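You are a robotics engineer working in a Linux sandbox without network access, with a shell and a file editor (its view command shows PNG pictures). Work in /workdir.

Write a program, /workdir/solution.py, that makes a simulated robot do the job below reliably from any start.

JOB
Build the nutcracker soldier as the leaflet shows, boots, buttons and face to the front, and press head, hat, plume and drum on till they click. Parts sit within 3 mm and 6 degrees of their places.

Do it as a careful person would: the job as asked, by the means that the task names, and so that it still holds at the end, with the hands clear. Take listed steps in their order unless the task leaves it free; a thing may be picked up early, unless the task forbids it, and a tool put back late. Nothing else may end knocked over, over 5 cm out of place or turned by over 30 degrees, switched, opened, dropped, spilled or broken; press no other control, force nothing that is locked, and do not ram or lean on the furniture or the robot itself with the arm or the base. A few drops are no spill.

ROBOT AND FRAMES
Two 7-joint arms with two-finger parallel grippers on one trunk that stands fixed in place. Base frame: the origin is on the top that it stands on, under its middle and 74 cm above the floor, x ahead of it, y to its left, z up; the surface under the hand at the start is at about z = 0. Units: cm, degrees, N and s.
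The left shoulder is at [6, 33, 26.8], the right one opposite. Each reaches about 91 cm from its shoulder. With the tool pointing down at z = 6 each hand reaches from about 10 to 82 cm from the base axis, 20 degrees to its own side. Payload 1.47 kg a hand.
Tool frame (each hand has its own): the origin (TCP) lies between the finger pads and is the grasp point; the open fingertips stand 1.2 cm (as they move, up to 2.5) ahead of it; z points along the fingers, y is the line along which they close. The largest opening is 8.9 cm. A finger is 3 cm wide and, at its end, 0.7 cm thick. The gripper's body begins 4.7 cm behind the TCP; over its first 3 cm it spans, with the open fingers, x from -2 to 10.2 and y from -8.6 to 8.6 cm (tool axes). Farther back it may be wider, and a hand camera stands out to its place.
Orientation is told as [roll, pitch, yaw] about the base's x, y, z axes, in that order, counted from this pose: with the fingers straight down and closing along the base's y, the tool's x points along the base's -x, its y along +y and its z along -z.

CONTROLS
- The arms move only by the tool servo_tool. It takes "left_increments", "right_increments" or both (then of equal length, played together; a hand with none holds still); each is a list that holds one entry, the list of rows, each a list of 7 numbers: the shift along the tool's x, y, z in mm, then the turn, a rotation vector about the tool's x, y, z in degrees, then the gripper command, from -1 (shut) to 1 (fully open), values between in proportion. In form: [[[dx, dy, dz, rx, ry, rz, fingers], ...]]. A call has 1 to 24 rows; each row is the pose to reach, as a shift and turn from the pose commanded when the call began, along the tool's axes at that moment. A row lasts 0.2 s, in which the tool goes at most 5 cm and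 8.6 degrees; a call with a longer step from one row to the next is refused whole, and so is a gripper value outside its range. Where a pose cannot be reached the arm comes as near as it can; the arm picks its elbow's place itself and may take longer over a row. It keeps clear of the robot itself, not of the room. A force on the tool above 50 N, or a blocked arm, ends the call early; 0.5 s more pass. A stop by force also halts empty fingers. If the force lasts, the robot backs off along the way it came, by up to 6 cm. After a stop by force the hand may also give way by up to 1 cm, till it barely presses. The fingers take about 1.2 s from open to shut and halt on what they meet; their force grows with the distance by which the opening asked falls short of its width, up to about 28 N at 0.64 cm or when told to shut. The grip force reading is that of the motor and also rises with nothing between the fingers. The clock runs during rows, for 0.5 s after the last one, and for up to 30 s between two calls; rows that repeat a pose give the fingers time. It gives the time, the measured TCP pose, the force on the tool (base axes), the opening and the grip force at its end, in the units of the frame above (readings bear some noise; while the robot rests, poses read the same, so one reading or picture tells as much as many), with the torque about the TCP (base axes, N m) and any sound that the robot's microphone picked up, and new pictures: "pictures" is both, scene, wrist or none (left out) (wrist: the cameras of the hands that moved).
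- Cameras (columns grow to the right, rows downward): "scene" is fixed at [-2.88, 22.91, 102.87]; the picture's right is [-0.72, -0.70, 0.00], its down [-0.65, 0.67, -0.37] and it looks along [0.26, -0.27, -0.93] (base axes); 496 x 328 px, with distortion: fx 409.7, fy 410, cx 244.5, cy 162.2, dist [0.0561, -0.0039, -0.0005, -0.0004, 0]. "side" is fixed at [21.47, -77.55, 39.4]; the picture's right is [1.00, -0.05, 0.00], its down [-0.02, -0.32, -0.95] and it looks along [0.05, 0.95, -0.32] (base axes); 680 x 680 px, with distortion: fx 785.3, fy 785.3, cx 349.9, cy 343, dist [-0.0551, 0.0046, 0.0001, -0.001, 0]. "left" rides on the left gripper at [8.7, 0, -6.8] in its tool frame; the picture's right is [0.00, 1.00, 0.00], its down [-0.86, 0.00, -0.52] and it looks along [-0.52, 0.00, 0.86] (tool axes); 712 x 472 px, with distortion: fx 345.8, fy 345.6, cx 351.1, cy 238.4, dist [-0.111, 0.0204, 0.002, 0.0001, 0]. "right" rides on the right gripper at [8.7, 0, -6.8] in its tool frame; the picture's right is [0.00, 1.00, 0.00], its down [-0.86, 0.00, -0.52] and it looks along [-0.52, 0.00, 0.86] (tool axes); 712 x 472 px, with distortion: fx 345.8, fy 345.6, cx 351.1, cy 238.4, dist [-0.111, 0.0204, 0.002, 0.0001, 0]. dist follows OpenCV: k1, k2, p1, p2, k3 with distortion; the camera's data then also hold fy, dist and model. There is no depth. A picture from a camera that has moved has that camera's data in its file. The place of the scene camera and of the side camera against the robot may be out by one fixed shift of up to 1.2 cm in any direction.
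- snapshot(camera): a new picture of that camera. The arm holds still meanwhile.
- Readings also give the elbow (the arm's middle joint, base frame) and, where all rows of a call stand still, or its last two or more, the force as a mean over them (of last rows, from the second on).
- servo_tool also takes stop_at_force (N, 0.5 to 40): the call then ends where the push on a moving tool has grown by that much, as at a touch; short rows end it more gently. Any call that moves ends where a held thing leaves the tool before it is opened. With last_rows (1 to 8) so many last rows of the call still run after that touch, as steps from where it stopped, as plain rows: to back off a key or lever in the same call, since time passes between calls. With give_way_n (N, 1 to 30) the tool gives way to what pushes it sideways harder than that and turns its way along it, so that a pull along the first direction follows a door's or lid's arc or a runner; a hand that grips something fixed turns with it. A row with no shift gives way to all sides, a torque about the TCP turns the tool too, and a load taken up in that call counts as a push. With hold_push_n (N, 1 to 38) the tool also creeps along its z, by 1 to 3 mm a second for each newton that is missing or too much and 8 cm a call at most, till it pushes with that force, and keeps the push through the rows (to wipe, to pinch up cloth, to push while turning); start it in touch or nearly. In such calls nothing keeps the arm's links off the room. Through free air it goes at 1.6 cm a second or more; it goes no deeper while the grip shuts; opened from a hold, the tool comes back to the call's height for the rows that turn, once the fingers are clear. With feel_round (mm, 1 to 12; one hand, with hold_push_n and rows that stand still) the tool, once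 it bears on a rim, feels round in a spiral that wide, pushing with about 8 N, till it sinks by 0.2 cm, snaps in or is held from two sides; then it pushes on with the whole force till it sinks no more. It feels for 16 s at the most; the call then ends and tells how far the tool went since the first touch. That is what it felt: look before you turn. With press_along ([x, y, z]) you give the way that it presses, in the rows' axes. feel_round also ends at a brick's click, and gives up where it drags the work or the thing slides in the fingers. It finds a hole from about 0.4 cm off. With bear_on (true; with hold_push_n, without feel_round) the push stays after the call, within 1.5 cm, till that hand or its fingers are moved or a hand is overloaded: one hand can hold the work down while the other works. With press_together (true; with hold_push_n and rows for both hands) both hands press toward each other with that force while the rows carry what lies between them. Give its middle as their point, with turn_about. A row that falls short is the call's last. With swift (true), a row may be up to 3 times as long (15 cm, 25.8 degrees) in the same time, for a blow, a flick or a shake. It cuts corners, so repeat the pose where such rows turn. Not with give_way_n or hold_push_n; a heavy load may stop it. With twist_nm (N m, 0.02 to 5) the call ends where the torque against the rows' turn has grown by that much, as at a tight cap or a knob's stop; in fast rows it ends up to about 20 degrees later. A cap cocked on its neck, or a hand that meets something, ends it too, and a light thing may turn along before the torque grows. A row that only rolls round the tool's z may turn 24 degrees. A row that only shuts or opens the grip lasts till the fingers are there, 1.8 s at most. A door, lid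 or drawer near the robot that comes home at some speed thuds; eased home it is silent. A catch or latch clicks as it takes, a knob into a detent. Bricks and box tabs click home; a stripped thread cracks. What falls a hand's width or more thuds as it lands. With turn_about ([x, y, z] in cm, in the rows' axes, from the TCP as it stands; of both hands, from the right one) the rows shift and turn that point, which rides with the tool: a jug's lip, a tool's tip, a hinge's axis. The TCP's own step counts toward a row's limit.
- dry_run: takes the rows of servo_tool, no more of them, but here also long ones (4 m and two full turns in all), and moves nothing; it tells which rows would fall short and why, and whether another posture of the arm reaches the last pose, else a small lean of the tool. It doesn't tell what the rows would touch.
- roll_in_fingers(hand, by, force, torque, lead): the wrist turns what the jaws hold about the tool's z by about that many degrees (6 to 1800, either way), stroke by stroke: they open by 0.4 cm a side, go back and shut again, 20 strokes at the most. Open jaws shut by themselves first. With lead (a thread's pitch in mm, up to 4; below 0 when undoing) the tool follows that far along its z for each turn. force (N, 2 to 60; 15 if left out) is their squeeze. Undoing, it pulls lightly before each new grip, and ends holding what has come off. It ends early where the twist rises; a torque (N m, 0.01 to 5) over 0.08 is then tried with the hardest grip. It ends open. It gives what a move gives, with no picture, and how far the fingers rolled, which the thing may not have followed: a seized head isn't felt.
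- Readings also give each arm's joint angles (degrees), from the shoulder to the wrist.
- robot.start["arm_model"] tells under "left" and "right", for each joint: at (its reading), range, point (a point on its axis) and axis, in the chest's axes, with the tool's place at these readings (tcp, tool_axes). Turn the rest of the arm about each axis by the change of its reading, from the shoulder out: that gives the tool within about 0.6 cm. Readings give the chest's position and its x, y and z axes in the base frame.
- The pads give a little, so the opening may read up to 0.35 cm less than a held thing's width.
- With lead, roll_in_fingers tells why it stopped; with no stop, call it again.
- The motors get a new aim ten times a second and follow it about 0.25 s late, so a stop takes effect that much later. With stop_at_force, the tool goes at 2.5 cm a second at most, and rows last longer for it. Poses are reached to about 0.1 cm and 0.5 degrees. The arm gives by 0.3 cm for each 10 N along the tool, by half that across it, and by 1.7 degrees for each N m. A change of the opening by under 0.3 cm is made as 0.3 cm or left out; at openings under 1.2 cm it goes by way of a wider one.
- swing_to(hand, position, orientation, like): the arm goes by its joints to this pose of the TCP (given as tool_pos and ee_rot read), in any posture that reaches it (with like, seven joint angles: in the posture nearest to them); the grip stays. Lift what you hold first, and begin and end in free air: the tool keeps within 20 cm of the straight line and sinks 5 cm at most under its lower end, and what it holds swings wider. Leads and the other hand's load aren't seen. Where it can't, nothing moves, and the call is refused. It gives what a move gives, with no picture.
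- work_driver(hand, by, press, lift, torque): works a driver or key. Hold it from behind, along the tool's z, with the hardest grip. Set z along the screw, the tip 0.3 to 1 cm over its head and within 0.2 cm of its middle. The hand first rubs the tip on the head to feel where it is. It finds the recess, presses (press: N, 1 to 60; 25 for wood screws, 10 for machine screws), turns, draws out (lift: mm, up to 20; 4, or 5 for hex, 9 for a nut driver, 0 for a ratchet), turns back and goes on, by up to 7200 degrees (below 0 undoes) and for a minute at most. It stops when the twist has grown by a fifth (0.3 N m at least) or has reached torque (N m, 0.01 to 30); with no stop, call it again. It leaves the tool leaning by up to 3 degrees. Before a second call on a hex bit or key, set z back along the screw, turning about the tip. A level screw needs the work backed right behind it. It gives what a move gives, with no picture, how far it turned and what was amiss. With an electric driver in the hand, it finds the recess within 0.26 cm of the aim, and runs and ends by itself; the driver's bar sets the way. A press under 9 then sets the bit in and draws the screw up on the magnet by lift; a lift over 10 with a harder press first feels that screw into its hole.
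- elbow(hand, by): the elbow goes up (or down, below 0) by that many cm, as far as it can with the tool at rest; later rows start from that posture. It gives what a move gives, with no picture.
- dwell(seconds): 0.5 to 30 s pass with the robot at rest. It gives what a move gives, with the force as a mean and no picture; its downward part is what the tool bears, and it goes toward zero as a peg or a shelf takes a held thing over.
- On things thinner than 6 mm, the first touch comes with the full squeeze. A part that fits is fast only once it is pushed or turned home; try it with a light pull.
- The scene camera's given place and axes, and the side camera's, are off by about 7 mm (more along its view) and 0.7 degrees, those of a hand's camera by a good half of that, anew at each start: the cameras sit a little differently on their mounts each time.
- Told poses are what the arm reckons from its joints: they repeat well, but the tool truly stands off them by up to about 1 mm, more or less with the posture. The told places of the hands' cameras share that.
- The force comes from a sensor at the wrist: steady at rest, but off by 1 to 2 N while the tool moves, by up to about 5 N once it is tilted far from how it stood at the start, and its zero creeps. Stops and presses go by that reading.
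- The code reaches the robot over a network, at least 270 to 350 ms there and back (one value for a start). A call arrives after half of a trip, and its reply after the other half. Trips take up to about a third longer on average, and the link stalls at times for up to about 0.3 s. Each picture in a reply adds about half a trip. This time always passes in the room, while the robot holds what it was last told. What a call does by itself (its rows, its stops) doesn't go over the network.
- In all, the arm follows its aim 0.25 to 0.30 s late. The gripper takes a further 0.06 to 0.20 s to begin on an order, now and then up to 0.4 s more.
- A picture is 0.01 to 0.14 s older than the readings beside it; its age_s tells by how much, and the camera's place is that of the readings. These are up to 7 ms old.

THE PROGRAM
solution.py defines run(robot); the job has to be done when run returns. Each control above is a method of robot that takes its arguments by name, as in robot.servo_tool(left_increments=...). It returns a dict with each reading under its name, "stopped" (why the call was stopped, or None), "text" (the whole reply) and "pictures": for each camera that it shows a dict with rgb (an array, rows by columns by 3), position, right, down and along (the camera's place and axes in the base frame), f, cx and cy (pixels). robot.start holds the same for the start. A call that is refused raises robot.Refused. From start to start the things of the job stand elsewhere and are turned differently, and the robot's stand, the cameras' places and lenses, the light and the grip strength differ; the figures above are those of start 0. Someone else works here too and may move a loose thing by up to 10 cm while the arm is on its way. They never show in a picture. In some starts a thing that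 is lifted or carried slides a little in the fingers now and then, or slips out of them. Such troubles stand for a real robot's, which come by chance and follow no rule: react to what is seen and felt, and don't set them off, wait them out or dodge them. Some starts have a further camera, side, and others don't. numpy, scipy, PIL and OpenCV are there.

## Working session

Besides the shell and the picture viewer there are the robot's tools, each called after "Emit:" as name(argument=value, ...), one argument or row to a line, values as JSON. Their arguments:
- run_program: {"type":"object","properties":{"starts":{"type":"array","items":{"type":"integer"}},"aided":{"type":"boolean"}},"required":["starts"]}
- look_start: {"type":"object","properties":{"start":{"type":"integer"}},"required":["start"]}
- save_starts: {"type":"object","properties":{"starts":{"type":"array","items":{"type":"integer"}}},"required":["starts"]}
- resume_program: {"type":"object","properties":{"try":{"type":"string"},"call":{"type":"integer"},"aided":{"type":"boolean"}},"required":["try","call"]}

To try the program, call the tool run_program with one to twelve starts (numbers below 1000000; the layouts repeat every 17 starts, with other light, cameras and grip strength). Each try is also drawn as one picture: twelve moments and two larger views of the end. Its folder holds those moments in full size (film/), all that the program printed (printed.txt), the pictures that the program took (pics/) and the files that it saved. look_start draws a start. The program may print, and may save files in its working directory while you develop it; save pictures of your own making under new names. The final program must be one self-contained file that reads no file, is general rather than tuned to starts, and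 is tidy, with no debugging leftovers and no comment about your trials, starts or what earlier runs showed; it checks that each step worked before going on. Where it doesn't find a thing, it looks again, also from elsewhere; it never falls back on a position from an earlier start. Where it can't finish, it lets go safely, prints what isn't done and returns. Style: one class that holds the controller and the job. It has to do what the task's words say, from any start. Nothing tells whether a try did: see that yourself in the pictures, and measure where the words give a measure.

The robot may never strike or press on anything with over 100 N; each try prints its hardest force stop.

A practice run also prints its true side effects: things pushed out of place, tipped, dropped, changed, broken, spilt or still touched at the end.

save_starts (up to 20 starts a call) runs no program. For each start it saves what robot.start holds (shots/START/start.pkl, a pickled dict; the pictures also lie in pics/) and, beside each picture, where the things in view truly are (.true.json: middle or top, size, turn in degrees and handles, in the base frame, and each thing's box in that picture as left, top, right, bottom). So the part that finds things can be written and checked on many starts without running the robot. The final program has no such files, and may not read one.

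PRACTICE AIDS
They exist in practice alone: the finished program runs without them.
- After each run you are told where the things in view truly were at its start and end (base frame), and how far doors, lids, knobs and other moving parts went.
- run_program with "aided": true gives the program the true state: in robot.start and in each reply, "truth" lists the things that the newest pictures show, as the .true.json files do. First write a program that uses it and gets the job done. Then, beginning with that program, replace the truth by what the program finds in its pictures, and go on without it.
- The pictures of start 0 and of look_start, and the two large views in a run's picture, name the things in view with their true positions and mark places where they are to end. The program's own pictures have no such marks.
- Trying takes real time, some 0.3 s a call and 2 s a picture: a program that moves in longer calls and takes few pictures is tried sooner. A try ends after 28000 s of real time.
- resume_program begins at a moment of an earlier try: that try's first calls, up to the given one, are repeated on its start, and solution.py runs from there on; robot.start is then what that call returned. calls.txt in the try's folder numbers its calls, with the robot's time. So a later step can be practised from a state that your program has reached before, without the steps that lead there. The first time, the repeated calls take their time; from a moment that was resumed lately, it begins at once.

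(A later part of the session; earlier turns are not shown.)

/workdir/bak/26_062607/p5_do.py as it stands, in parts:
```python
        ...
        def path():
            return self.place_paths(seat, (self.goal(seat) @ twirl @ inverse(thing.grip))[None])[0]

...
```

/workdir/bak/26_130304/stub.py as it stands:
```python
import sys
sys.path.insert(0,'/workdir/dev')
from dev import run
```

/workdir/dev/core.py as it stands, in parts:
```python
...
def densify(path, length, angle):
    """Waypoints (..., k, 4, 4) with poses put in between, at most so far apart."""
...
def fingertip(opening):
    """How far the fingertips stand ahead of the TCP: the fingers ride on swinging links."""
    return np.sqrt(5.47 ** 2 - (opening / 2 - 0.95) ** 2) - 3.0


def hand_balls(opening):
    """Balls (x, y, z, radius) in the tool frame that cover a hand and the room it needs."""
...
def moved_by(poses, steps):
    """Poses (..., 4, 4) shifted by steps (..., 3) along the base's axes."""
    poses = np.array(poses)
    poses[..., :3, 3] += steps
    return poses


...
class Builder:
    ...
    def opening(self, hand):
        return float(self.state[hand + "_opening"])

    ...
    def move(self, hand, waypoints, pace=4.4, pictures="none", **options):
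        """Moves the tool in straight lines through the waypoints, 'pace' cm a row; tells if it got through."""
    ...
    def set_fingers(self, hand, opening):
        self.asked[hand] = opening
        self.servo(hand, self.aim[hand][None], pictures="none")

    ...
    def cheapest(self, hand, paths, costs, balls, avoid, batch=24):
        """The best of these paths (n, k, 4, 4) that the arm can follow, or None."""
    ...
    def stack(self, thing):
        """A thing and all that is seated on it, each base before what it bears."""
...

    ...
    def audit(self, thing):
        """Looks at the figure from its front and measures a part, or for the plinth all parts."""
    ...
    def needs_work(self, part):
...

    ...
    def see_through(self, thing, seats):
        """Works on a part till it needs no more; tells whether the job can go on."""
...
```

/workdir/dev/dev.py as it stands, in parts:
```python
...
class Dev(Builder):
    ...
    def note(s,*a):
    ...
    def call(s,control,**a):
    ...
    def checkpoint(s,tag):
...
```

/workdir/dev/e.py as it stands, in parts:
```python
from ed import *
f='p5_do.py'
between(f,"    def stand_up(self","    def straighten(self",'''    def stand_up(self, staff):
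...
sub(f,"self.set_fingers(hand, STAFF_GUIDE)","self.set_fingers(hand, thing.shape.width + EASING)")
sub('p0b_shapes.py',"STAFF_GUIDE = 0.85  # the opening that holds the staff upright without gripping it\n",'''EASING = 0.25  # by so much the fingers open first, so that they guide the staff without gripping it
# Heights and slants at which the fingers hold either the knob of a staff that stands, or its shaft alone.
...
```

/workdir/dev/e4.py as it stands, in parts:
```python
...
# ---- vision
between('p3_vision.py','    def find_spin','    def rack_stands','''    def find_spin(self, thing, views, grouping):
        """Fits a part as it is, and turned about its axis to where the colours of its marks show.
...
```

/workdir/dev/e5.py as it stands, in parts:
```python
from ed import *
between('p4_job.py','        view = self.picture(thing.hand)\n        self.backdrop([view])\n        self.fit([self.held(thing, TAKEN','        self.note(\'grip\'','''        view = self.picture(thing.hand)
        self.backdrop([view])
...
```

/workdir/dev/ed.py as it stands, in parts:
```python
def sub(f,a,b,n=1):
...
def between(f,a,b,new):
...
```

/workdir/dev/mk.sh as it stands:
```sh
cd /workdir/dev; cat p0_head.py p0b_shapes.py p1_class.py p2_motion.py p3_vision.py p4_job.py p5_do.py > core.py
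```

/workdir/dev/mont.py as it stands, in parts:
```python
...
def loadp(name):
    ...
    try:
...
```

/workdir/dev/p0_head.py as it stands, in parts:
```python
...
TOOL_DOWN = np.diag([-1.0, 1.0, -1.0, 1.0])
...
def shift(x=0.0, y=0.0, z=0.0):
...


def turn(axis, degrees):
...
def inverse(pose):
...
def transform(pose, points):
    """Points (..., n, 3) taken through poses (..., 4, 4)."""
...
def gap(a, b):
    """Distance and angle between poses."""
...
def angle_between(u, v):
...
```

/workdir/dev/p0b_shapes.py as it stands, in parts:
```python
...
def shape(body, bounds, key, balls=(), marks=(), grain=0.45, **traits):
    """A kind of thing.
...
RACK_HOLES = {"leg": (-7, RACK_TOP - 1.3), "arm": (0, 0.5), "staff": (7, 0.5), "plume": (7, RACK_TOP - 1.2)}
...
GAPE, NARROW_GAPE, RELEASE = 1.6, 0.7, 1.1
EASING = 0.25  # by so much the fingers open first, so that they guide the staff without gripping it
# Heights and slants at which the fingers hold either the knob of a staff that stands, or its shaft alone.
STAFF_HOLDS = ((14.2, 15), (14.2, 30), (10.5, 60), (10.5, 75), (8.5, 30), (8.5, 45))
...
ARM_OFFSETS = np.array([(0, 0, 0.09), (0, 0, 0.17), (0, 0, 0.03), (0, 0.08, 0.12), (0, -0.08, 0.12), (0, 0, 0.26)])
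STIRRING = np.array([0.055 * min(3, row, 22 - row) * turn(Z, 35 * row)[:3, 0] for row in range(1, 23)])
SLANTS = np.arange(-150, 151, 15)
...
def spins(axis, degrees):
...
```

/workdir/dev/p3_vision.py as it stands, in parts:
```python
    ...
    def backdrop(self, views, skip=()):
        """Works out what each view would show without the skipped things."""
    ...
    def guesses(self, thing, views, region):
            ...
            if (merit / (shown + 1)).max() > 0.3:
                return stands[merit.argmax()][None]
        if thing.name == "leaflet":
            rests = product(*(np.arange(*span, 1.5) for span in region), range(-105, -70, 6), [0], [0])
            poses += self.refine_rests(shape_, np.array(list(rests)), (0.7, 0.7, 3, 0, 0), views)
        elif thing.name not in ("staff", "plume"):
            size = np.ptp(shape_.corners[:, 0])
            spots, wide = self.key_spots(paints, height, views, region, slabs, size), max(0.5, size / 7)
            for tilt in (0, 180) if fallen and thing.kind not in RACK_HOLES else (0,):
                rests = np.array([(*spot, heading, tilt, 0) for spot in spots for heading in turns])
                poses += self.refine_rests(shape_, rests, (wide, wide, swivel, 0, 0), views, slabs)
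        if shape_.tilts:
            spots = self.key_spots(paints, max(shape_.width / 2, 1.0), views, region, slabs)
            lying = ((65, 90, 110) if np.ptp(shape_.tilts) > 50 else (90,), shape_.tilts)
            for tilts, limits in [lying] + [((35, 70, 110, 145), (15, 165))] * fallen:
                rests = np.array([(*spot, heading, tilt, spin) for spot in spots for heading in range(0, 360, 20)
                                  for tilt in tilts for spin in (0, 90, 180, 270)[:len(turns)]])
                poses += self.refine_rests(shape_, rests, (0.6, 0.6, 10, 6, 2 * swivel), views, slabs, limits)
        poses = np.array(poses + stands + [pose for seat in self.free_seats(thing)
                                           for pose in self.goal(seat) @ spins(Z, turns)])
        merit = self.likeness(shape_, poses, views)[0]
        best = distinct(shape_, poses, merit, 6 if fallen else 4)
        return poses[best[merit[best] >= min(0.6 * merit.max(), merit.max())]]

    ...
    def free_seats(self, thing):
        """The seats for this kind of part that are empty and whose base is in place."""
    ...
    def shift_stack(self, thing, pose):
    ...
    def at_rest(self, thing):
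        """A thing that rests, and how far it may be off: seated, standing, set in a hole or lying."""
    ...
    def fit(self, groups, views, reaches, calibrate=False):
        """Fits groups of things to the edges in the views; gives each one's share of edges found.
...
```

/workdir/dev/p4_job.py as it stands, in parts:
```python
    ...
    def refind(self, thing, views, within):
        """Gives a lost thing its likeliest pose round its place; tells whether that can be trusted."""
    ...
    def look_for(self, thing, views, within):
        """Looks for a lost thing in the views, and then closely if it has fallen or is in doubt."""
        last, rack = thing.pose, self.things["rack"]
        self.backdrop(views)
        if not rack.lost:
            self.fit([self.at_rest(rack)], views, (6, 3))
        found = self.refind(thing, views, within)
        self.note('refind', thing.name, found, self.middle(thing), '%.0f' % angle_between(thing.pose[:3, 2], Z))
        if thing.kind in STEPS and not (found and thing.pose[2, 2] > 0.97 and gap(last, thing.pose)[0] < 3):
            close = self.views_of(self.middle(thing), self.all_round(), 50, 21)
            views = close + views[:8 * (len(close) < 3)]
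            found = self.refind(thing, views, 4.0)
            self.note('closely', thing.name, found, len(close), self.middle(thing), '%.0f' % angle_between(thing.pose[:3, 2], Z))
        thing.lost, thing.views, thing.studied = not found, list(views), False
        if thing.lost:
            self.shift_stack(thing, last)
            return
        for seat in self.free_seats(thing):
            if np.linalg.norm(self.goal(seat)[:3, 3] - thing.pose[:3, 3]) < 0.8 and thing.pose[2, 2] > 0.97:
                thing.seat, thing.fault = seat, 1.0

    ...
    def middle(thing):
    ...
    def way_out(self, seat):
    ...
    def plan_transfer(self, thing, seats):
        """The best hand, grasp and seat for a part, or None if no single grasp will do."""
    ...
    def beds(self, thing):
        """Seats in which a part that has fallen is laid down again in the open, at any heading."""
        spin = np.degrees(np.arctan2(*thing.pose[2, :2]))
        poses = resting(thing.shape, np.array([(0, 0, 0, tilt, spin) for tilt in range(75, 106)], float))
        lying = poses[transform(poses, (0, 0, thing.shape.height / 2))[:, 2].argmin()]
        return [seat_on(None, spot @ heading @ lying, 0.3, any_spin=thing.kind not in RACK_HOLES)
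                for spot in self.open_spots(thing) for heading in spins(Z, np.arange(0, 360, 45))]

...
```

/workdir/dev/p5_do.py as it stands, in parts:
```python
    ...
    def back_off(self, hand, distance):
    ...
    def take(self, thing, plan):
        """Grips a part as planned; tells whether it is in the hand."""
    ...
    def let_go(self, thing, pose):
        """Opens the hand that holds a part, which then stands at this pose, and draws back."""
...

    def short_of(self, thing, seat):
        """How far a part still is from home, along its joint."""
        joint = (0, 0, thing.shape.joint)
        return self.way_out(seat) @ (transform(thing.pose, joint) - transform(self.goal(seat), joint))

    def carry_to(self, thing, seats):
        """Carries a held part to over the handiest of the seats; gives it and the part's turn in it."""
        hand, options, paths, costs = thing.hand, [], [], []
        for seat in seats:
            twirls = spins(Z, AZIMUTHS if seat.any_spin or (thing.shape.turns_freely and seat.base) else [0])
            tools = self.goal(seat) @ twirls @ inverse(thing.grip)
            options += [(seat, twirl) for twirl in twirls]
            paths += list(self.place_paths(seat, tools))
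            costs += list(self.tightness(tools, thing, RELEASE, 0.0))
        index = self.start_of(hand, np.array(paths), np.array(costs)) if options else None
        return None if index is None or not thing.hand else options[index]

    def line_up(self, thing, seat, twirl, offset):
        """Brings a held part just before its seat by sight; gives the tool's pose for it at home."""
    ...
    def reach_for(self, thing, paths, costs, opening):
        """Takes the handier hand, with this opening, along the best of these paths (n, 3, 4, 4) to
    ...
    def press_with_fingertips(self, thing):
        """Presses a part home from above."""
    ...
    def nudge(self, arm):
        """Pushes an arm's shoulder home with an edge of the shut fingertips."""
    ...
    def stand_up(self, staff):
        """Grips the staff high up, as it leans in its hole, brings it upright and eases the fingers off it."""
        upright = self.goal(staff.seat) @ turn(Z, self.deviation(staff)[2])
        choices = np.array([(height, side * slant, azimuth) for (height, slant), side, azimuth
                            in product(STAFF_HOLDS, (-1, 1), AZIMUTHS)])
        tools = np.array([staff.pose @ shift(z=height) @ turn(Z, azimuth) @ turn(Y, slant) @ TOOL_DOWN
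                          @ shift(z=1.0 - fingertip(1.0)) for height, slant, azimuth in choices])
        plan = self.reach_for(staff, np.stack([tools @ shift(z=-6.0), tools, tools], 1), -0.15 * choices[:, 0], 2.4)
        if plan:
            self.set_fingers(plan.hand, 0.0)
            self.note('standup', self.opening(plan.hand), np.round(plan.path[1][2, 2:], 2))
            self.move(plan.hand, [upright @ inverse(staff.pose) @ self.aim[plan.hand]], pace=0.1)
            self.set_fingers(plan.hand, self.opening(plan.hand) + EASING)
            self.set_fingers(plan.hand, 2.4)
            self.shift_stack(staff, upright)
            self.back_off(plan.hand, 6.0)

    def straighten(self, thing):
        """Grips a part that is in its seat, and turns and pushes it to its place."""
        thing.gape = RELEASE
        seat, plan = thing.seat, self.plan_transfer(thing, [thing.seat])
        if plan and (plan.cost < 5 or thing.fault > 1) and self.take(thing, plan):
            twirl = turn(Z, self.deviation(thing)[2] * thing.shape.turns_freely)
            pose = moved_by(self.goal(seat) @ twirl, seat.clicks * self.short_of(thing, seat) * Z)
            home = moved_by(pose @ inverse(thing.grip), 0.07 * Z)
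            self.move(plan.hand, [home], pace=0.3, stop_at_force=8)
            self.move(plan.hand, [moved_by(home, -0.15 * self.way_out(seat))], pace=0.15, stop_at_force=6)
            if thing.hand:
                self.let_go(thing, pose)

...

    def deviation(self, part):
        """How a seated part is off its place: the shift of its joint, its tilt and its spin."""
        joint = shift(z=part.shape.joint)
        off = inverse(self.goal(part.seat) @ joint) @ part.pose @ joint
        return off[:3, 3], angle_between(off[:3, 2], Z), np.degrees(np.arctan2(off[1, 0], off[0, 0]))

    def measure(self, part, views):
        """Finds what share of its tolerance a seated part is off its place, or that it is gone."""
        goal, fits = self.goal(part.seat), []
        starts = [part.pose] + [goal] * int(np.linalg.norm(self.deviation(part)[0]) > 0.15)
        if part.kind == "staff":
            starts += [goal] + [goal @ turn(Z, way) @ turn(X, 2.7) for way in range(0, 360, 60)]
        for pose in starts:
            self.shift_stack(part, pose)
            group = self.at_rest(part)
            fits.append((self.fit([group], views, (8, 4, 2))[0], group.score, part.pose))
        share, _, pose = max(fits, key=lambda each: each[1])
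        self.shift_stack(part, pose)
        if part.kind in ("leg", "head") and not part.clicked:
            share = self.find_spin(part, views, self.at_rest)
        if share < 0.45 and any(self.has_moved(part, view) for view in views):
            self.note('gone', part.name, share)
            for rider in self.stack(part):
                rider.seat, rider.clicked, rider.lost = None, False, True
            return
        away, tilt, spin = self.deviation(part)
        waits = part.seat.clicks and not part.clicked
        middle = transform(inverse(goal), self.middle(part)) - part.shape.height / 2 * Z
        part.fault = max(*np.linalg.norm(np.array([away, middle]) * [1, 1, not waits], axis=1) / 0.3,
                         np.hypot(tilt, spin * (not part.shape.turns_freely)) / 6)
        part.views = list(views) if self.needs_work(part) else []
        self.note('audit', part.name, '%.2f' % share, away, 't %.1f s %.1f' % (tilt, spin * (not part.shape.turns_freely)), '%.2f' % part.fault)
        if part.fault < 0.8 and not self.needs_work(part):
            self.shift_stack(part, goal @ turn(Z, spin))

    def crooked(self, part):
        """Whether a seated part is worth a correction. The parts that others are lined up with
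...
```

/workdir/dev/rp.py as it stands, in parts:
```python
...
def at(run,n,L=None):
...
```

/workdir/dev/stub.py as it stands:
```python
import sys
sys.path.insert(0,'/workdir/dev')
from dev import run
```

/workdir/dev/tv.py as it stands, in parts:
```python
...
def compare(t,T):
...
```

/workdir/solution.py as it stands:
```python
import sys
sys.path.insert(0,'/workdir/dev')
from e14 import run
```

```bash
cd /workdir/dev; sh bak.sh; cat ed.py rp.py st.py; grep -nE "arm" ../runs/030_start101/notes.txt | grep -vE "firm|base" | tail -50 | cut -c1-170
```

```text
def sub(f,a,b,n=1):
    s=open(f).read(); assert a in s,(f,a); open(f,'w').write(s.replace(a,b,n))
def between(f,a,b,new):
    s=open(f).read(); i=s.index(a); j=s.index(b,i) if b else len(s); open(f,'w').write(s[:i]+new+s[j:])
"""replay helpers: builder with beliefs as logged after call n"""
from dev import *
from tv import compare,overlay,scene,kind_of,centre,OFF
from mont import mont,loadp
def at(run,n,L=None):
    L=L or loadp(run); b=Builder(Record(start=pickle.load(open(f'/workdir/runs/{run}/start.pkl','rb'))))
    r=[r for t,r in L[1:] if r['n']==n][0]; last=[r for t,r in L[1:] if r['n']<=n and 'left_tool_pos' in r][-1]
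    b.state={**last,'pictures':r.get('pictures',{})}; b.mount=dict(r['mount'])
    cps=sorted(int(f.split('cp')[-1][:-4]) for f in glob.glob(f'/workdir/runs/{run}/cp*.pkl')); cp=[c for c in cps if c<n]
    if cp:
        for k,t in pickle.load(open(f'/workdir/runs/{run}/cp{cp[-1]}.pkl','rb'))[0].items():
            if t['seat'] is not None: b.things[k].seat=ALLSEATS[t['seat']]
    for k,(p,h) in r['belief'].items():
        t=b.things[k]; t.pose=p; t.hand=h
        if h: t.grip=inverse(b.tool(h))@p
    V=[b.view_from(h,p) for h,p in b.state['pictures'].items()]
    return b,(V[0] if V else None),r
def crop(b,v,im,point,half=70,scale=3):
    s=transform(inverse(b.camera(v)),point); c=to_pixels(v,s[:2]/s[2]); M=np.array([[scale,0,scale*(half-c[0])],[0,scale,scale*(half-c[1])]])
    return cv2.warpAffine(im,M,(2*half*scale,)*2,flags=cv2.INTER_CUBIC),M
def shot(b,v,point,names=None,half=70,scale=3,gamma=.7):
    im,M=crop(b,v,(255*(v.rgb/255)**gamma).astype('u1'),point,half,scale); sc=scene(b)+v.robot
    for t in b.things.values():
        if t.pose is None or names is not None and t.name not in names: continue
        e=model_edges(placed(t.shape.solids,t.pose),sc,v,b.camera(v))
        for p in to_pixels(v,e.spots)@M[:,:2].T+M[:,2]: cv2.circle(im,(int(p[0]*16),int(p[1]*16)),16,(0,255,255),-1,cv2.LINE_AA,4)
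    return im
if __name__=='__main__':
    run,name=sys.argv[1],sys.argv[2].replace('_',' '); L=loadp(run); ims=[]; lab=[]
    half=int(os.environ.get('H',75))
    for n in sys.argv[3:]:
        b,v,r=at(run,int(n),L); t=b.things[name]; c=transform(t.pose,(0,0,float(os.environ.get('Z',t.shape.height/2))))
        ims.append(shot(b,v,c,None if not os.environ.get('RAW') else [],half,max(1,round(230/half)))); q=compare(t,r['truth']) if 'truth' in r else None
        lab.append(n+(' d%s y%.0f t%.0f'%(np.round(q[0],2),q[1],q[2]) if q else ''))
    mont(ims,min(4,len(ims)),labels=lab)
"""builder restored at a checkpoint"""
from rp import *
def cp(run,n=None):
    f=f'/workdir/runs/{run}'; cps=sorted(int(x.split('cp')[-1][:-4]) for x in glob.glob(f+'/cp*.pkl')); n=cps[-1] if n is None else max(c for c in cps if c<=n)
    b=Dev.__new__(Dev); Builder.__init__(b,Record(start=pickle.load(open(f+'/start.pkl','rb')))); b.restore(f,n); b.note=lambda *a:None
    b.state=[r for t,r in loadp(run)[1:] if r['n']<=n and 'left_tool_pos' in r][-1]
    return b
def top(b,t,S=14,R=16):
    c=b.middle(t); u=np.arange(-R,R,1/S); G=np.stack(np.meshgrid(c[0]-u,c[1]-u,indexing='ij'),-1); im=np.full(G.shape[:2]+(3,),200,'u1')
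    cam=frame(-Y,-X,-Z,c*[1,1,0]+[0,0,900]); sp=np.stack(np.meshgrid(u,u),-1).reshape(-1,2)/900
    d,p,nrm=cast(scene(b)+[s for s in STAND[:2]+STAND[3:]],cam,sp); pal=np.array([(170,170,170),(0,140,60),(220,0,0),(0,0,220),(20,20,20),(255,255,255),(220,180,0),(210,170,110),(240,190,160),(0,0,0),(110,110,110),(120,120,200),(200,100,200),(200,100,200)])
    return pal[p].reshape(im.shape).astype('u1')
CASES=[('021_start0','plume',None),('021_start13','one leg',None),('021_start16','one arm',None),('021_start4','coat',None),('021_start7','plume',None),('021_start9','other leg',None),('021_start14','drum',None),('021_start7','coat',154)]
if __name__=='__main__':
  ims=[]
  for run,name,n in CASES:
    b=cp(run,n); t=b.things[name]; ims.append(top(b,t,10))
    g,own=grasp_choices(t.shape,t.pose); u=np.isfinite(own); o=[]
    for gape in (1.6,0.7):
        c=b.tightness(t.pose@g[u],t,gape,.12); tools=(t.pose@g[u])[np.isfinite(c)]; tools=tools[np.random.permutation(len(tools))[:100]]
        o.append((np.isfinite(c).sum(),[int(np.isfinite(b.path_costs(h,t,b.pick_paths(t,tools),gape)).sum()) if len(tools) else 0 for h in HANDS]))
    print(run,name,b.middle(t),t.pose[:3,2],o)
  mont(ims,4,labels=[c[0][4:] for c in CASES])
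186:255 870 one arm slide 0.8 1.06 [ 0.12  0.04  0.01 -0.27  0.88 -0.  ] [0.4 0.2 0. ]
187:256 873 one arm slide 0.35 0.97 [ 0.33  0.02  0.01 -0.14  2.55  0.  ] [ 0.9 -0.3  1.2]
188:261 885 one arm audit coat 0.77 [0.08 0.01 0.02] t 0.2 s -0.7 0.28
189:261 885 one arm audit one arm 0.89 [ 0.85  0.11 -0.17] t 5.5 s 0.1 2.91
190:261 885 one arm reach one arm 114 left -0.6 103
191:271 918 one arm audit coat 0.82 [ 0.01 -0.03  0.03] t 0.1 s 1.0 0.16
192:271 918 one arm gone one arm 0.4021164021164021
193:271 918 one arm recover ['one arm']
194:278 942 one arm refind one arm False [27.83 27.96  4.18] 0
195:287 974 one arm closely one arm False 3 [16.64 -1.9  11.6 ] 0
196:300 1019 one arm refind one arm False [23.1  -4.38 11.6 ] 1
197:303 1035 one arm closely one arm False 3 [23.08 -4.42 11.62] 1
198:308 1054 one arm refind one arm False [22.98 -4.43 11.63] 0
199:313 1075 one arm closely one arm False 3 [23.06 -4.44 11.61] 1
200:326 1121 one arm refind one arm False [23.1  -4.39 11.6 ] 0
201:332 1144 one arm closely one arm False 3 [23.03 -4.44 11.56] 0
202:336 1164 one arm refind one arm False [23.09 -4.43 11.6 ] 0
203:341 1183 one arm closely one arm False 3 [23.05 -4.38 11.63] 1
204:344 1190 one arm REFUSED swing_to it found no way there; nothing moved {'position': array([24., 14., 36.]), 'orientation': array([ 0.,  0., -0.]), 'like': array([  46
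205:356 1232 one arm refind one arm False [23.11 -4.42 11.59] 1
206:359 1248 one arm closely one arm True 3 [19.61 -5.8   5.68] 16
207:359 1248 one arm still lost []
208:361 1257 one arm recover ['one arm']
209:366 1278 one arm refind one arm False [23.06 -4.48 11.64] 1
210:369 1295 one arm closely one arm False 3 [23.05 -4.47 11.63] 0
211:382 1341 one arm refind one arm False [23.06 -4.45 11.6 ] 1
212:388 1365 one arm closely one arm False 3 [23.04 -4.43 11.58] 0
213:392 1385 one arm refind one arm False [23.04 -4.47 11.61] 0
214:397 1402 one arm closely one arm False 3 [23.12 -4.39 11.62] 1
215:410 1448 one arm refind one arm False [23.06 -4.43 11.59] 1
216:416 1473 one arm closely one arm False 3 [23.08 -4.46 11.56] 1
217:424 1500 one arm refind one arm False [23.1  -4.47 11.6 ] 1
218:427 1514 one arm closely one arm False 3 [23.09 -4.45 11.61] 0
219:439 1558 one arm refind one arm False [23.06 -4.41 11.61] 1
220:445 1582 one arm closely one arm False 3 [23.06 -4.41 11.64] 1
221:445 1582 one arm still lost ['one arm']
222:445 1582 next recover ['one arm']
223:450 1605 next refind one arm False [23.09 -4.43 11.63] 0
224:455 1625 next closely one arm False 3 [23.1  -4.4  11.62] 2
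225:468 1671 next refind one arm False [23.04 -4.45 11.58] 1
226:474 1695 next closely one arm False 3 [23.09 -4.39 11.59] 1
227:479 1716 next refind one arm False [23.03 -4.43 11.58] 0
228:484 1736 next closely one arm False 3 [23.02 -4.43 11.57] 0
229:497 1782 next refind one arm False [23.04 -4.41 11.57] 0
230:503 1806 next closely one arm False 3 [23.06 -4.43 11.58] 1
231:511 1832 next refind one arm False [23.09 -4.43 11.6 ] 1
232:517 1855 next closely one arm False 3 [23.06 -4.45 11.59] 0
233:527 1891 next refind one arm False [23.08 -4.37 11.58] 1
234:533 1914 next closely one arm False 3 [23.02 -4.45 11.55] 1
235:533 1914 next still lost ['one arm']
```

```bash
cd /workdir/dev; cat > /tmp/e1.py <<'EOF'
from ed import *
S,V,J,D='p0b_shapes.py','p3_vision.py','p4_job.py','p5_do.py'
between(S,'# Heights and slants at which the fingers hold either','STIRRING =','''STAFF_HOLDS = ((10.5, 60), (10.5, 75), (8.5, 30), (8.5, 45), (8.5, 60))  # heights and slants that miss its knob
# Where a peg is tried, beside its place as seen, and turned by how much. The figure rides up over
# an arm's peg that is a little high, but is pushed away by one that is low.
PEG_TRIES = [((0, 0, 0), 0)] * 2 + [(0.22 * turn(Z, angle)[:3, 0], 0) for angle in (0, 180, 90, 270)]
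ARM_TRIES = [((0, 0, up), spin) for up, spin in ((0.09, 0), (0.17, 0), (0.11, 4), (0.11, -4), (0.03, 0), (0.26, 0),
                                                 (0.11, 8), (0.11, -8))]
# How a part may sit in its seat other than home: a staff leans, an arm stands off and swings.
ASKEW = {"staff": [turn(Z, way) @ turn(X, 2.7) for way in range(0, 360, 60)],
         "arm": [shift(out, 0, 6.0) @ turn(X, swing) @ shift(z=-6.0)
                 for out in (0, 0.45, 0.9) for swing in range(-21, 22, 7)]}
''')
sub(V,'for tilt in (0, 180) if fallen and thing.kind not in RACK_HOLES else (0,):','for tilt in (0, 180) if fallen else (0,):')
sub(V,'''        poses = np.array(poses + stands + [pose for seat in self.free_seats(thing)
                                           for pose in self.goal(seat) @ spins(Z, turns)])
''','''        seated = [*spins(Z, turns), *ASKEW.get(thing.kind, [])]
        poses = np.array(poses + stands + [self.goal(seat) @ off for seat in self.free_seats(thing) for off in seated])
''')
sub(J,'''            if np.linalg.norm(self.goal(seat)[:3, 3] - thing.pose[:3, 3]) < 0.8 and thing.pose[2, 2] > 0.97:
''','''            away, tilt, _ = self.deviation(thing, seat)
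            if np.linalg.norm(away) < seat.depth - 0.45 and tilt < 25:
''')
sub(J,'spin = np.degrees(np.arctan2(*thing.pose[2, :2]))','spin = np.degrees(np.arctan2(thing.pose[2, 0], thing.pose[2, 1] + 0.02))')
between(D,'    def deviation(self, part):','        if part.kind in ("leg", "head") and not','''    def measure(self, part, views):
        """Finds what share of its tolerance a seated part is off its place, or that it is gone."""
        goal, fits = self.goal(part.seat), []
        for pose in [part.pose, goal] + [goal @ off for off in ASKEW.get(part.kind, [])]:
            if fits and fits[0][0] > 0.7 and part.kind != "staff" and (len(fits) > 1 or gap(goal, fits[0][2])[0] < 0.15):
                break
            self.shift_stack(part, pose)
            group = self.at_rest(part)
            fits.append((self.fit([group], views, (8, 4, 2))[0], group.score, part.pose))
        share, _, pose = max(fits, key=lambda each: each[1])
        self.shift_stack(part, pose)
''')
between(D,'    def short_of(self, thing, seat):','    def carry_to','''    def deviation(self, part, seat):
        """How a part is off a seat: the shift of its joint, its tilt and its spin."""
        joint = shift(z=part.shape.joint)
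        off = inverse(self.goal(seat) @ joint) @ part.pose @ joint
        return off[:3, 3], angle_between(off[:3, 2], Z), np.degrees(np.arctan2(off[1, 0], off[0, 0]))

    def short_of(self, part, seat):
        """How far a part still is from home, along its joint."""
        joint = (0, 0, part.shape.joint)
        return self.way_out(seat) @ (transform(part.pose, joint) - transform(self.goal(seat), joint))

''')
sub(D,'self.deviation(staff)[2]','self.deviation(staff, staff.seat)[2]')
sub(D,'self.deviation(thing)[2]','self.deviation(thing, seat)[2]')
sub(D,'away, tilt, spin = self.deviation(part)','away, tilt, spin = self.deviation(part, part.seat)')
EOF
python /tmp/e1.py; grep -n "short_of\|OFFSETS" p*.py | cut -c1-150 | head -40; grep -n "def gap" -A8 p0_head.py
```

```text
p0b_shapes.py:211:PEG_OFFSETS = np.array([(0, 0, 0)] * 2 + [0.22 * turn(Z, angle)[:3, 0] for angle in (0, 180, 90, 270)])
p0b_shapes.py:212:ARM_OFFSETS = np.array([(0, 0, 0.09), (0, 0, 0.17), (0, 0, 0.03), (0, 0.08, 0.12), (0, -0.08, 0.12), (0, 0, 0.26)])
p5_do.py:67:    def short_of(self, thing, seat):
p5_do.py:107:        self.note('in', untwist(inverse(home) @ self.tool(hand)), '%.2f' % self.short_of(thing, seat))
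p5_do.py:108:        if thing.hand and rim < self.short_of(thing, seat) < seat.depth + 0.2:
p5_do.py:111:            self.note('stirred', '%.2f' % self.short_of(thing, seat))
p5_do.py:112:        if not thing.hand or self.short_of(thing, seat) > rim:
p5_do.py:115:        self.note('home', '%.2f' % self.short_of(thing, seat))
p5_do.py:132:            short = self.short_of(thing, seat)
p5_do.py:160:        for offset in ARM_OFFSETS if sideways else PEG_OFFSETS:
p5_do.py:175:        thing.clicked, short = seat.clicks and self.snaps > snaps, self.short_of(thing, seat)
p5_do.py:314:            self.shift_stack(thing, moved_by(thing.pose, -thing.clicked * self.short_of(thing, thing.seat) * Z))
p5_do.py:323:        before = moved_by(tools, (self.short_of(arm, arm.seat) + 0.6) * way)
p5_do.py:354:            pose = moved_by(self.goal(seat) @ twirl, seat.clicks * self.short_of(thing, seat) * Z)
p5_do.py:365:        elif thing.kind == "arm" and self.short_of(thing, thing.seat) > 0.08:
p5_do.py:367:        elif thing.kind == "staff" and self.short_of(thing, thing.seat) < 0.2:
84:def gap(a, b):
85-    """Distance and angle between poses."""
86-    step = inverse(a) @ b
87-    return (np.linalg.norm(step[..., :3, 3], axis=-1),
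88-            np.linalg.norm(rotation_vector(step), axis=-1))
89-
90-
91-def angle_between(u, v):
92-    return np.degrees(np.arccos(np.clip(np.sum(unit(u) * unit(v), -1), -1, 1)))Traceback (most recent call last):
  File "/tmp/e1.py", line 1, in <module>
    from ed import *
ModuleNotFoundError: No module named 'ed'
```

```bash
cd /workdir/dev; python - <<'EOF'
import re
s=open('/tmp/e1.py').read()
a=s.index("between(D,'    def deviation"); b=s.index("between(D,'    def short_of")
s=s[:a]+'''between(D,'    def deviation(self, part):','        if part.kind in ("leg", "head") and not',\'\'\'    def best_fit(self, part, poses, views):
        """Fits a seated part from each of the poses and keeps the best; gives its share of edges found."""
        fits = []
        for pose in poses:
            self.shift_stack(part, pose)
            group = self.at_rest(part)
            fits.append((self.fit([group], views, (8, 4, 2))[0], group.score, part.pose))
        share, _, pose = max(fits, key=lambda each: each[1])
        self.shift_stack(part, pose)
        return share

    def measure(self, part, views):
        """Finds what share of its tolerance a seated part is off its place, or that it is gone."""
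        goal = self.goal(part.seat)
        share = self.best_fit(part, [part.pose, goal], views)
        if share < 0.7 or part.kind == "staff":
            share = self.best_fit(part, [part.pose] + [goal @ off for off in ASKEW.get(part.kind, [])], views)
\'\'\')
'''+s[b:]
s+='''
sub(D,\'\'\'        for offset in ARM_OFFSETS if sideways else PEG_OFFSETS:
            home = self.line_up(thing, seat, twirl, self.things["plinth"].pose[:3, :3] @ offset)
\'\'\',\'\'\'        for offset, spin in ARM_TRIES if sideways else PEG_TRIES:
            home = self.line_up(thing, seat, twirl @ turn(Z, spin), self.things["plinth"].pose[:3, :3] @ offset)
\'\'\')
between(D,'    def reach_for(','        plans = [self.cheapest(hand, paths, costs, balls, self.parked_balls',\'\'\'    def reach_for(self, thing, paths, costs, opening, least=0.15):
        """Takes the handier hand, with this opening, along the best of these paths (n, 3, 4, 4) to
        its second pose, from which on it may touch the thing; gives the plan, or None.

        The hand keeps at least so much room from all other things.
        """
        balls = hand_balls(opening)
        room = self.room(paths[:, 1], balls)
        paths, costs, room = paths[room > 0.15], costs[room > 0.15], room[room > 0.15]
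        if not len(paths):
            return None
        for tools in densify(paths[:, 1::-1], 1.5, 15.0).swapaxes(0, 1):
            clear = room > 0.15
            room[clear] = np.minimum(room[clear], self.room(tools[clear], balls))
        for tools in densify(paths, 1.5, 15.0).swapaxes(0, 1):
            clear = room > 0.15
            others = self.room(tools[clear], balls, [thing.name])
            room[clear] = np.minimum(room[clear], others) * (others > least)
        costs = np.where(room > 0.15, costs - room, np.inf)
\'\'\')
between(D,'    def nudge(self, arm):','    def straighten(',\'\'\'    def nudge(self, arm):
        """Pushes an arm's shoulder home, or else its hand under the shoulder, with an edge of the shut fingertips."""
        goal, distance = self.goal(arm.seat), self.short_of(arm, arm.seat)
        if distance > 0.08:
            spot = goal @ shift(arm.shape.width / 2 - 0.1, 0, arm.shape.joint)
        else:
            swung = transform(inverse(goal) @ arm.pose, Z)[1]
            spot, distance = goal @ turn(Z, np.copysign(90, swung)) @ shift(0.72, 0, 1.0), abs(swung)
        choices = product(range(-90, 91, 15), range(45, 91, 15), range(0, 360, 90))
        tools = np.array([spot @ turn(X, lean) @ turn(Y, slant) @ shift((0.7 if roll % 180 else 1.5) * (slant < 90))
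                          @ turn(Z, roll) @ TOOL_DOWN @ shift(z=-fingertip(0.0)) for lean, slant, roll in choices])
        before = moved_by(tools, (distance + 0.6) * spot[:3, 0])
        plan = self.reach_for(arm, np.stack([before @ shift(z=-4.0), before, tools], 1), np.zeros(len(tools)), 0.0)
        if plan:
            self.move(plan.hand, plan.path[2:], pace=0.1, stop_at_force=4)
            self.move(plan.hand, plan.path[1:2], pace=0.1)
            self.back_off(plan.hand, 4.0)

    def stand_up(self, staff):
        """Grips the staff as it leans in its hole, brings it upright and eases the fingers off it."""
        upright = self.goal(staff.seat) @ turn(Z, self.deviation(staff, staff.seat)[2])
        choices = np.array([(height, side * slant, azimuth) for (height, slant), side, azimuth
                            in product(STAFF_HOLDS, (-1, 1), AZIMUTHS)])
        tools = np.array([staff.pose @ shift(z=height) @ turn(Z, azimuth) @ turn(Y, slant) @ TOOL_DOWN
                          @ shift(z=1.0 - fingertip(1.0)) for height, slant, azimuth in choices])
        plan = self.reach_for(staff, np.stack([tools @ shift(z=-6.0), tools, tools], 1), -0.15 * choices[:, 0], 2.0, 0.6)
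        if plan:
            self.set_fingers(plan.hand, 0.0)
            self.note('standup', self.opening(plan.hand), np.round(plan.path[1][2, 2:], 2))
            self.move(plan.hand, [upright @ inverse(staff.pose) @ self.aim[plan.hand]], pace=0.1)
            self.set_fingers(plan.hand, self.opening(plan.hand) + EASING)
            self.set_fingers(plan.hand, 2.0)
            self.shift_stack(staff, upright)
            self.back_off(plan.hand, 6.0)

\'\'\')
'''
exec(s)
EOF
grep -n "def straighten" -A28 p5_do.py
```

```text
364:    def straighten(self, thing):
365-        """Grips a part that is in its seat, and turns and pushes it to its place."""
366-        thing.gape = RELEASE
367-        seat, plan = thing.seat, self.plan_transfer(thing, [thing.seat])
368-        if plan and (plan.cost < 5 or thing.fault > 1) and self.take(thing, plan):
369-            twirl = turn(Z, self.deviation(thing, seat)[2] * thing.shape.turns_freely)
370-            pose = moved_by(self.goal(seat) @ twirl, seat.clicks * self.short_of(thing, seat) * Z)
371-            home = moved_by(pose @ inverse(thing.grip), 0.07 * Z)
372-            self.move(plan.hand, [home], pace=0.3, stop_at_force=8)
373-            self.move(plan.hand, [moved_by(home, -0.15 * self.way_out(seat))], pace=0.15, stop_at_force=6)
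374-            if thing.hand:
375-                self.let_go(thing, pose)
376-
377-    def correct(self, thing):
378-        """Sets right what is amiss with a seated part."""
379-        if not self.crooked(thing):
380-            self.press_with_fingertips(thing)
381-        elif thing.kind == "arm" and self.short_of(thing, thing.seat) > 0.08:
382-            self.nudge(thing)
383-        elif thing.kind == "staff" and self.short_of(thing, thing.seat) < 0.2:
384-            self.stand_up(thing)
385-        else:
386-            self.straighten(thing)
387-
388-    # ------------------------------------------------------------------------- the job
389-
390-    def audit(self, thing):
391-        """Looks at the figure from its front and measures a part, or for the plinth all parts."""
392-        plinth = self.things["plinth"]
```

```bash
cd /workdir/dev; cat > /tmp/e2.py <<'EOF'
from ed import *
S,V,J,D='p0b_shapes.py','p3_vision.py','p4_job.py','p5_do.py'
between(D,'        goal, distance = self.goal(arm.seat), self.short_of(arm, arm.seat)','        choices = product(range(-90, 91, 15)','''        goal, radius = self.goal(arm.seat), arm.shape.width / 2
        spot, distance = goal @ shift(radius - 0.1, 0, arm.shape.joint), self.short_of(arm, arm.seat)
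        swung = transform(inverse(goal) @ arm.pose, Z)[1]
        if distance < 0.5 * abs(swung):
            spot, distance = goal @ turn(Z, np.copysign(90, swung)) @ shift(radius, 0, 1.0), abs(swung)
        self.note('nudge', '%.2f %.2f' % (self.short_of(arm, arm.seat), swung))
''')
between(D,'    def straighten(self, thing):','    # ------------------------------------------------------------------------- the job','''    def straighten(self, thing):
        """Grips a part that is in its seat, and turns and pushes it to its place; tells whether it got hold of it."""
        thing.gape = RELEASE
        seat, plan = thing.seat, self.plan_transfer(thing, [thing.seat])
        self.note('straighten', plan and round(plan.cost, 1))
        if not (plan and (plan.cost < 5 or thing.fault > 1) and self.take(thing, plan)):
            return False
        twirl = turn(Z, self.deviation(thing, seat)[2] * thing.shape.turns_freely)
        pose = moved_by(self.goal(seat) @ twirl, seat.clicks * self.short_of(thing, seat) * Z)
        home = moved_by(pose @ inverse(thing.grip), 0.07 * Z)
        self.move(plan.hand, [home], pace=0.3, stop_at_force=8)
        self.move(plan.hand, [moved_by(home, -0.15 * self.way_out(seat))], pace=0.15, stop_at_force=6)
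        if thing.hand:
            self.let_go(thing, pose)
        return True

    def correct(self, thing):
        """Sets right what is amiss with a seated part. An arm that is nearly home is first just nudged."""
        short = self.short_of(thing, thing.seat)
        if not self.crooked(thing):
            self.press_with_fingertips(thing)
        elif thing.kind == "staff" and short < 0.2:
            self.stand_up(thing)
        elif thing.kind != "arm":
            self.straighten(thing)
        elif (short < 0.5 and thing.corrections % 3 < 2) or not self.straighten(thing):
            self.nudge(thing)

''')
EOF
PYTHONPATH=. python /tmp/e2.py; sh mk.sh; export OMP_NUM_THREADS=1 OPENBLAS_NUM_THREADS=1
cat > q44.py <<'EOF'
from rp import *
run='030_start101'; L=loadp(run)
ns=[r['n'] for t,r in L[1:] if 262<=r['n']<=271 and r.get('pictures')]; print(ns)
b,v,r=at(run,ns[-1],L); V=[at(run,n,L)[1] for n in ns[-2:]]
b.note=lambda *a:print(*a); t=b.things['one arm']; b.backdrop(V); 
t0=time.time(); b.measure(t,V); print(time.time()-t0, compare(t,r['truth']))
# refind
for lo,hi in ((272,278),(279,287),(301,303)):
    ns=[r['n'] for t,r in L[1:] if lo<=r['n']<=hi and r.get('pictures')]
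    b,v,r=at(run,ns[-1],L); V=[at(run,n,L)[1] for n in ns[-3:]]; t=b.things['one arm']; t.seat=None; t.lost=True; b.backdrop(V)
    f=b.refind(t,V,6.0); print(ns,f,b.middle(t),[b.deviation(t,s) for s in b.free_seats(t)],compare(t,r['truth']))
EOF
python q44.py
```

```text
[265, 270, 271]
audit one arm 0.56 [ 0.5   0.01 -0.07] t 12.5 s 0.5 2.08
1.15325927734375 (array([0.06, 0.14, 0.12]), np.float64(-3.8244313464464597), np.float64(4.517291074453883), {'name': 'soldier arm', 'centre': [23.0, -4.2, 11.5], 'size': [3.3, 1.7, 7.4], 'yaw': -19.0, 'tilt': 8, 'foot_top_z': [7.6, 15.4]})
[274, 275, 278] True [23.48 -4.46 11.53] [(array([-7.32,  0.15, -0.09]), np.float64(7.7633422823212905), np.float64(-179.32399902509067)), (array([ 0.42, -0.15, -0.09]), np.float64(7.7633422823212905), np.float64(0.6760009749093402))] (array([-0.27,  0.03,  0.04]), np.float64(-2.076569702582276), np.float64(-0.17552823117252903), {'name': 'soldier arm', 'centre': [23.0, -4.2, 11.5], 'size': [3.3, 1.7, 7.4], 'yaw': -19.0, 'tilt': 8, 'foot_top_z': [7.6, 15.4]})
[282, 286, 287] False [16.64 -1.9  11.6 ] [(array([-0.,  0., -0.]), np.float64(0.0), np.float64(-5.713395595574935e-15)), (array([-6.9, -0. , -0. ]), np.float64(0.0), np.float64(-180.0))] (array([-5.61,  2.  ,  0.1 ]), np.float64(177.24704171653082), np.float64(-7.9385306643764615), {'name': 'soldier arm', 'centre': [23.0, -4.2, 11.5], 'size': [3.3, 1.7, 7.4], 'yaw': -19.0, 'tilt': 8, 'foot_top_z': [7.6, 15.4]})
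[301, 302, 303] True [23.8  -4.81 11.49] [(array([-7.81,  0.04, -0.11]), np.float64(2.257578358314138), np.float64(179.28138414002416)), (array([ 0.91, -0.04, -0.11]), np.float64(2.257578358314138), np.float64(-0.7186158599758163))] (array([ 0.05, -0.3 ,  0.03]), np.float64(-3.469177059445542), np.float64(-5.752556113328602), {'name': 'soldier arm', 'centre': [23.0, -4.2, 11.5], 'size': [3.3, 1.7, 7.4], 'yaw': -19.0, 'tilt': 8, 'foot_top_z': [7.6, 15.4]})
```

```bash
cd /workdir/dev; export OMP_NUM_THREADS=1 OPENBLAS_NUM_THREADS=1; RAW=1 H=110 python rp.py 030_start101 one_arm 260 261 270 271
```

```text
(no output)
```

View /workdir/view/a.png

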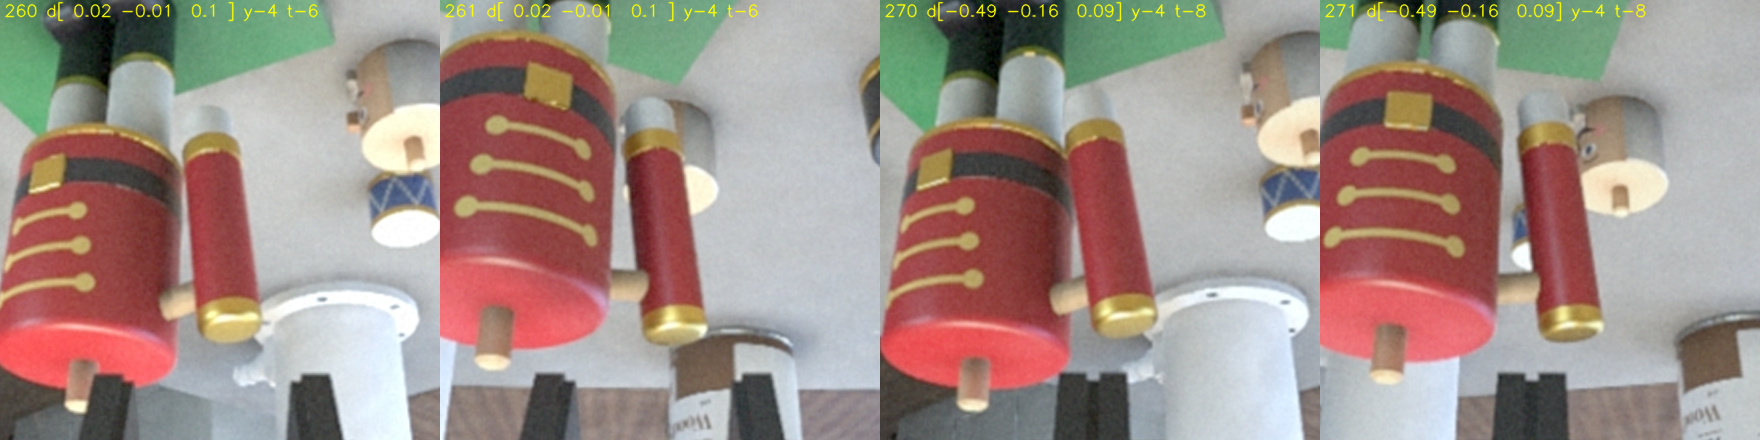

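```bash
cd /workdir/dev; cat > /tmp/e3.py <<'EOF'
from ed import *
S,V,J,D='p0b_shapes.py','p3_vision.py','p4_job.py','p5_do.py'
between(S,'# How a part may sit in its seat other than home','STIRRING =','''# How a part may sit in its seat other than home: a staff leans, an arm stands off, sags and swings.
ASKEW = {"staff": [turn(Z, way) @ turn(X, 2.7) for way in range(0, 360, 60)],
         "arm": [shift(out, 0, 6 - 0.2 * out) @ turn(Y, 7 * out) @ turn(X, swing) @ shift(z=-6.0)
                 for out in (0, 0.45, 0.9) for swing in range(-21, 22, 7)]}
''')
between(D,'    def nudge(self, arm):','    def stand_up(','''    def nudge(self, arm):
        """Pushes an arm's shoulder home, or else its hand under the shoulder, with an edge of the shut fingertips.

        They meet a shoulder where it has sagged to and lead it onto the line of its hole, lest the peg jam.
        """
        goal, radius, away = self.goal(arm.seat), arm.shape.width / 2, self.deviation(arm, arm.seat)[0]
        spot, swung = goal @ shift(radius - 0.1, 0, arm.shape.joint), transform(inverse(goal) @ arm.pose, Z)[1]
        if away[0] < 0.5 * abs(swung):
            spot, away = goal @ turn(Z, np.copysign(90, swung)) @ shift(radius, 0, 1.0), abs(swung) * X
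        self.note('nudge', '%.2f %.2f' % (self.short_of(arm, arm.seat), swung))
        choices = product(range(-90, 91, 15), range(45, 91, 15), range(0, 360, 90))
        tools = np.array([spot @ turn(X, lean) @ turn(Y, slant) @ shift((0.7 if roll % 180 else 1.5) * (slant < 90))
                          @ turn(Z, roll) @ TOOL_DOWN @ shift(z=-fingertip(0.0)) for lean, slant, roll in choices])
        before = moved_by(tools, spot[:3, :3] @ (away + 0.6 * X))
        plan = self.reach_for(arm, np.stack([before @ shift(z=-4.0), before, tools], 1), np.zeros(len(tools)), 0.0)
        if plan:
            steps = np.array([away, 0.6 * away * X, (0, 0, 0)]) @ spot[:3, :3].T
            self.move(plan.hand, moved_by([plan.path[2]] * 3, steps), pace=0.1, stop_at_force=4)
            self.move(plan.hand, plan.path[1:2], pace=0.1)
            self.back_off(plan.hand, 4.0)

''')
sub(D,'An arm that is nearly home is first just nudged.','An arm is first just nudged.')
sub(D,'elif (short < 0.5 and thing.corrections % 3 < 2) or not','elif thing.corrections % 3 < 2 or not')
sub(D,'''        short = self.short_of(thing, thing.seat)
        if not self.crooked(thing):''','''        if not self.crooked(thing):''')
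sub(D,'thing.kind == "staff" and short < 0.2:','thing.kind == "staff" and self.short_of(thing, thing.seat) < 0.2:')
EOF
PYTHONPATH=. python /tmp/e3.py; sh mk.sh; export OMP_NUM_THREADS=1 OPENBLAS_NUM_THREADS=1; python q44.py | cut -c1-260; grep -n "def densify" -A22 p0_head.py
```

```text
[265, 270, 271]
audit one arm 0.85 [ 0.62  0.11 -0.28] t 8.7 s 0.1 2.30
1.113483190536499 (array([-0.05, -0.01, -0.06]), np.float64(-4.1514648059435615), np.float64(0.7438110977254535), {'name': 'soldier arm', 'centre': [23.0, -4.2, 11.5], 'size': [3.3, 1.7, 7.4], 'yaw': -19.0, 'tilt': 8, 'foot_top_z': [7.6, 15.4]})
[274, 275, 278] True [23.71 -4.5  11.43] [(array([-7.78,  0.04, -0.2 ]), np.float64(8.779879168053077), np.float64(178.58044551215832)), (array([ 0.88, -0.04, -0.2 ]), np.float64(8.779879168053077), np.float64(-1.4195544878416766))] (array([-0.03,  0.01,  0.02
[282, 286, 287] False [16.64 -1.9  11.6 ] [(array([-0.,  0., -0.]), np.float64(0.0), np.float64(-5.713395595574935e-15)), (array([-6.9, -0. , -0. ]), np.float64(0.0), np.float64(-180.0))] (array([-5.61,  2.  ,  0.1 ]), np.float64(177.24704171653082), np.float6
[301, 302, 303] True [23.65 -4.58 11.42] [(array([-7.78, -0.02, -0.21]), np.float64(7.253257613662402), np.float64(-178.22856051160645)), (array([ 0.88,  0.02, -0.21]), np.float64(7.253257613662402), np.float64(1.7714394883935791))] (array([-0.1 , -0.11,  0.01
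99:def densify(path, length, angle):
100-    """Waypoints (..., k, 4, 4) with poses put in between, at most so far apart."""
101-    path = np.asarray(path)
102-    poses = [path[..., 0, :, :]]
103-    for k in range(path.shape[-3] - 1):
104-        a, b = path[..., k, :, :], path[..., k + 1, :, :]
105-        step = inverse(a) @ b
106-        spin = rotation_vector(step)
107-        count = int(np.ceil(max(np.linalg.norm(step[..., :3, 3], axis=-1).max() / length,
108-                                np.linalg.norm(spin, axis=-1).max() / angle, 1e-3)))
109-        for share in np.arange(1, count + 1) / count:
110-            part = np.broadcast_to(np.eye(4), step.shape).copy()
111-            part[..., :3, 3] = share * step[..., :3, 3]
112-            part[..., :3, :3] = Rotation.from_rotvec(
113-                share * spin.reshape(-1, 3), degrees=True).as_matrix().reshape(part[..., :3, :3].shape)
114-            poses.append(a @ part)
115-    return np.stack(poses, axis=-3)
116-
117-
118-# ----------------------------------------------------------------------- convex solids
119-
120-def solid(points, paint):
121-    """The convex hull of the points, with its planes, edges and triangles."""
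```

```bash
cd /workdir/dev; cat > e18.py <<'EOF'
"""plain starts: unseen spin of held arms, arms swung and staff leant on purpose; >=1000: drop injection"""
from dev import *
import dev,e11
class L(Dev):
    fake=None; err={}
    def goal(s,seat):
        g=super().goal(seat)
        return g@s.fake[1] if s.fake is not None and seat is s.fake[0] else g
    def line_up(s,t,seat,twirl,offset):
        if t.kind=='arm' and seat.base=='coat':
            rng=np.random.default_rng(s.n)
            if t.name not in s.err: s.err[t.name]=rng.choice([-1,1])*rng.uniform(4,7); s.note('SPINERR %.1f'%s.err[t.name])
            twirl=twirl@turn(Z,s.err[t.name])
        return super().line_up(t,seat,twirl,offset)
    def measure(s,part,views):
        super().measure(part,views)
        if part.kind in('staff','arm'):
            s.note('TRUE',part.kind,[(q['centre'],q['yaw'],q['tilt']) for q in s.state.get('truth') or [] if part.kind in q['name'] and np.linalg.norm(s.middle(part)-q['centre'])<2])
    def build(s):
        super().build(); rng=np.random.default_rng(s.n)
        for t in (s.things['one arm'],s.things['other arm'])*2:
            if not t.seat: continue
            s.checkpoint('swing'); a=rng.choice([-1,1])*rng.uniform(8,14); s.note('SWING %.0f'%a)
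            s.fake=(t.seat,shift(z=6)@turn(X,a)@shift(z=-6)); s.nudge(t); s.fake=None; t.corrections=0; s.audit(t)
            if s.needs_work(t): s.see_through(t,[t.seat])
        t=s.things['staff']
        for k in range(2*bool(t.seat)):
            s.checkpoint('lean'); R=turn(Z,rng.uniform(0,360)); s.fake=(t.seat,R@turn(X,2.4)@inverse(R))
            s.stand_up(t); s.fake=None; t.corrections=0; s.call('dwell',seconds=20.0); s.audit(t)
            if s.needs_work(t): s.see_through(t,[t.seat])
        s.note('LAST'); super().build()
def run(robot):
    import os
    dev.run(robot,e11.E if int(os.getcwd().split('start')[-1])>=1000 else L)
EOF
sed 's/from dev import run/from e18 import run/' stub.py > ../solution.py; cat ../solution.py; python -c "import e18"
```

```text
import sys
sys.path.insert(0,'/workdir/dev')
from e18 import run
```

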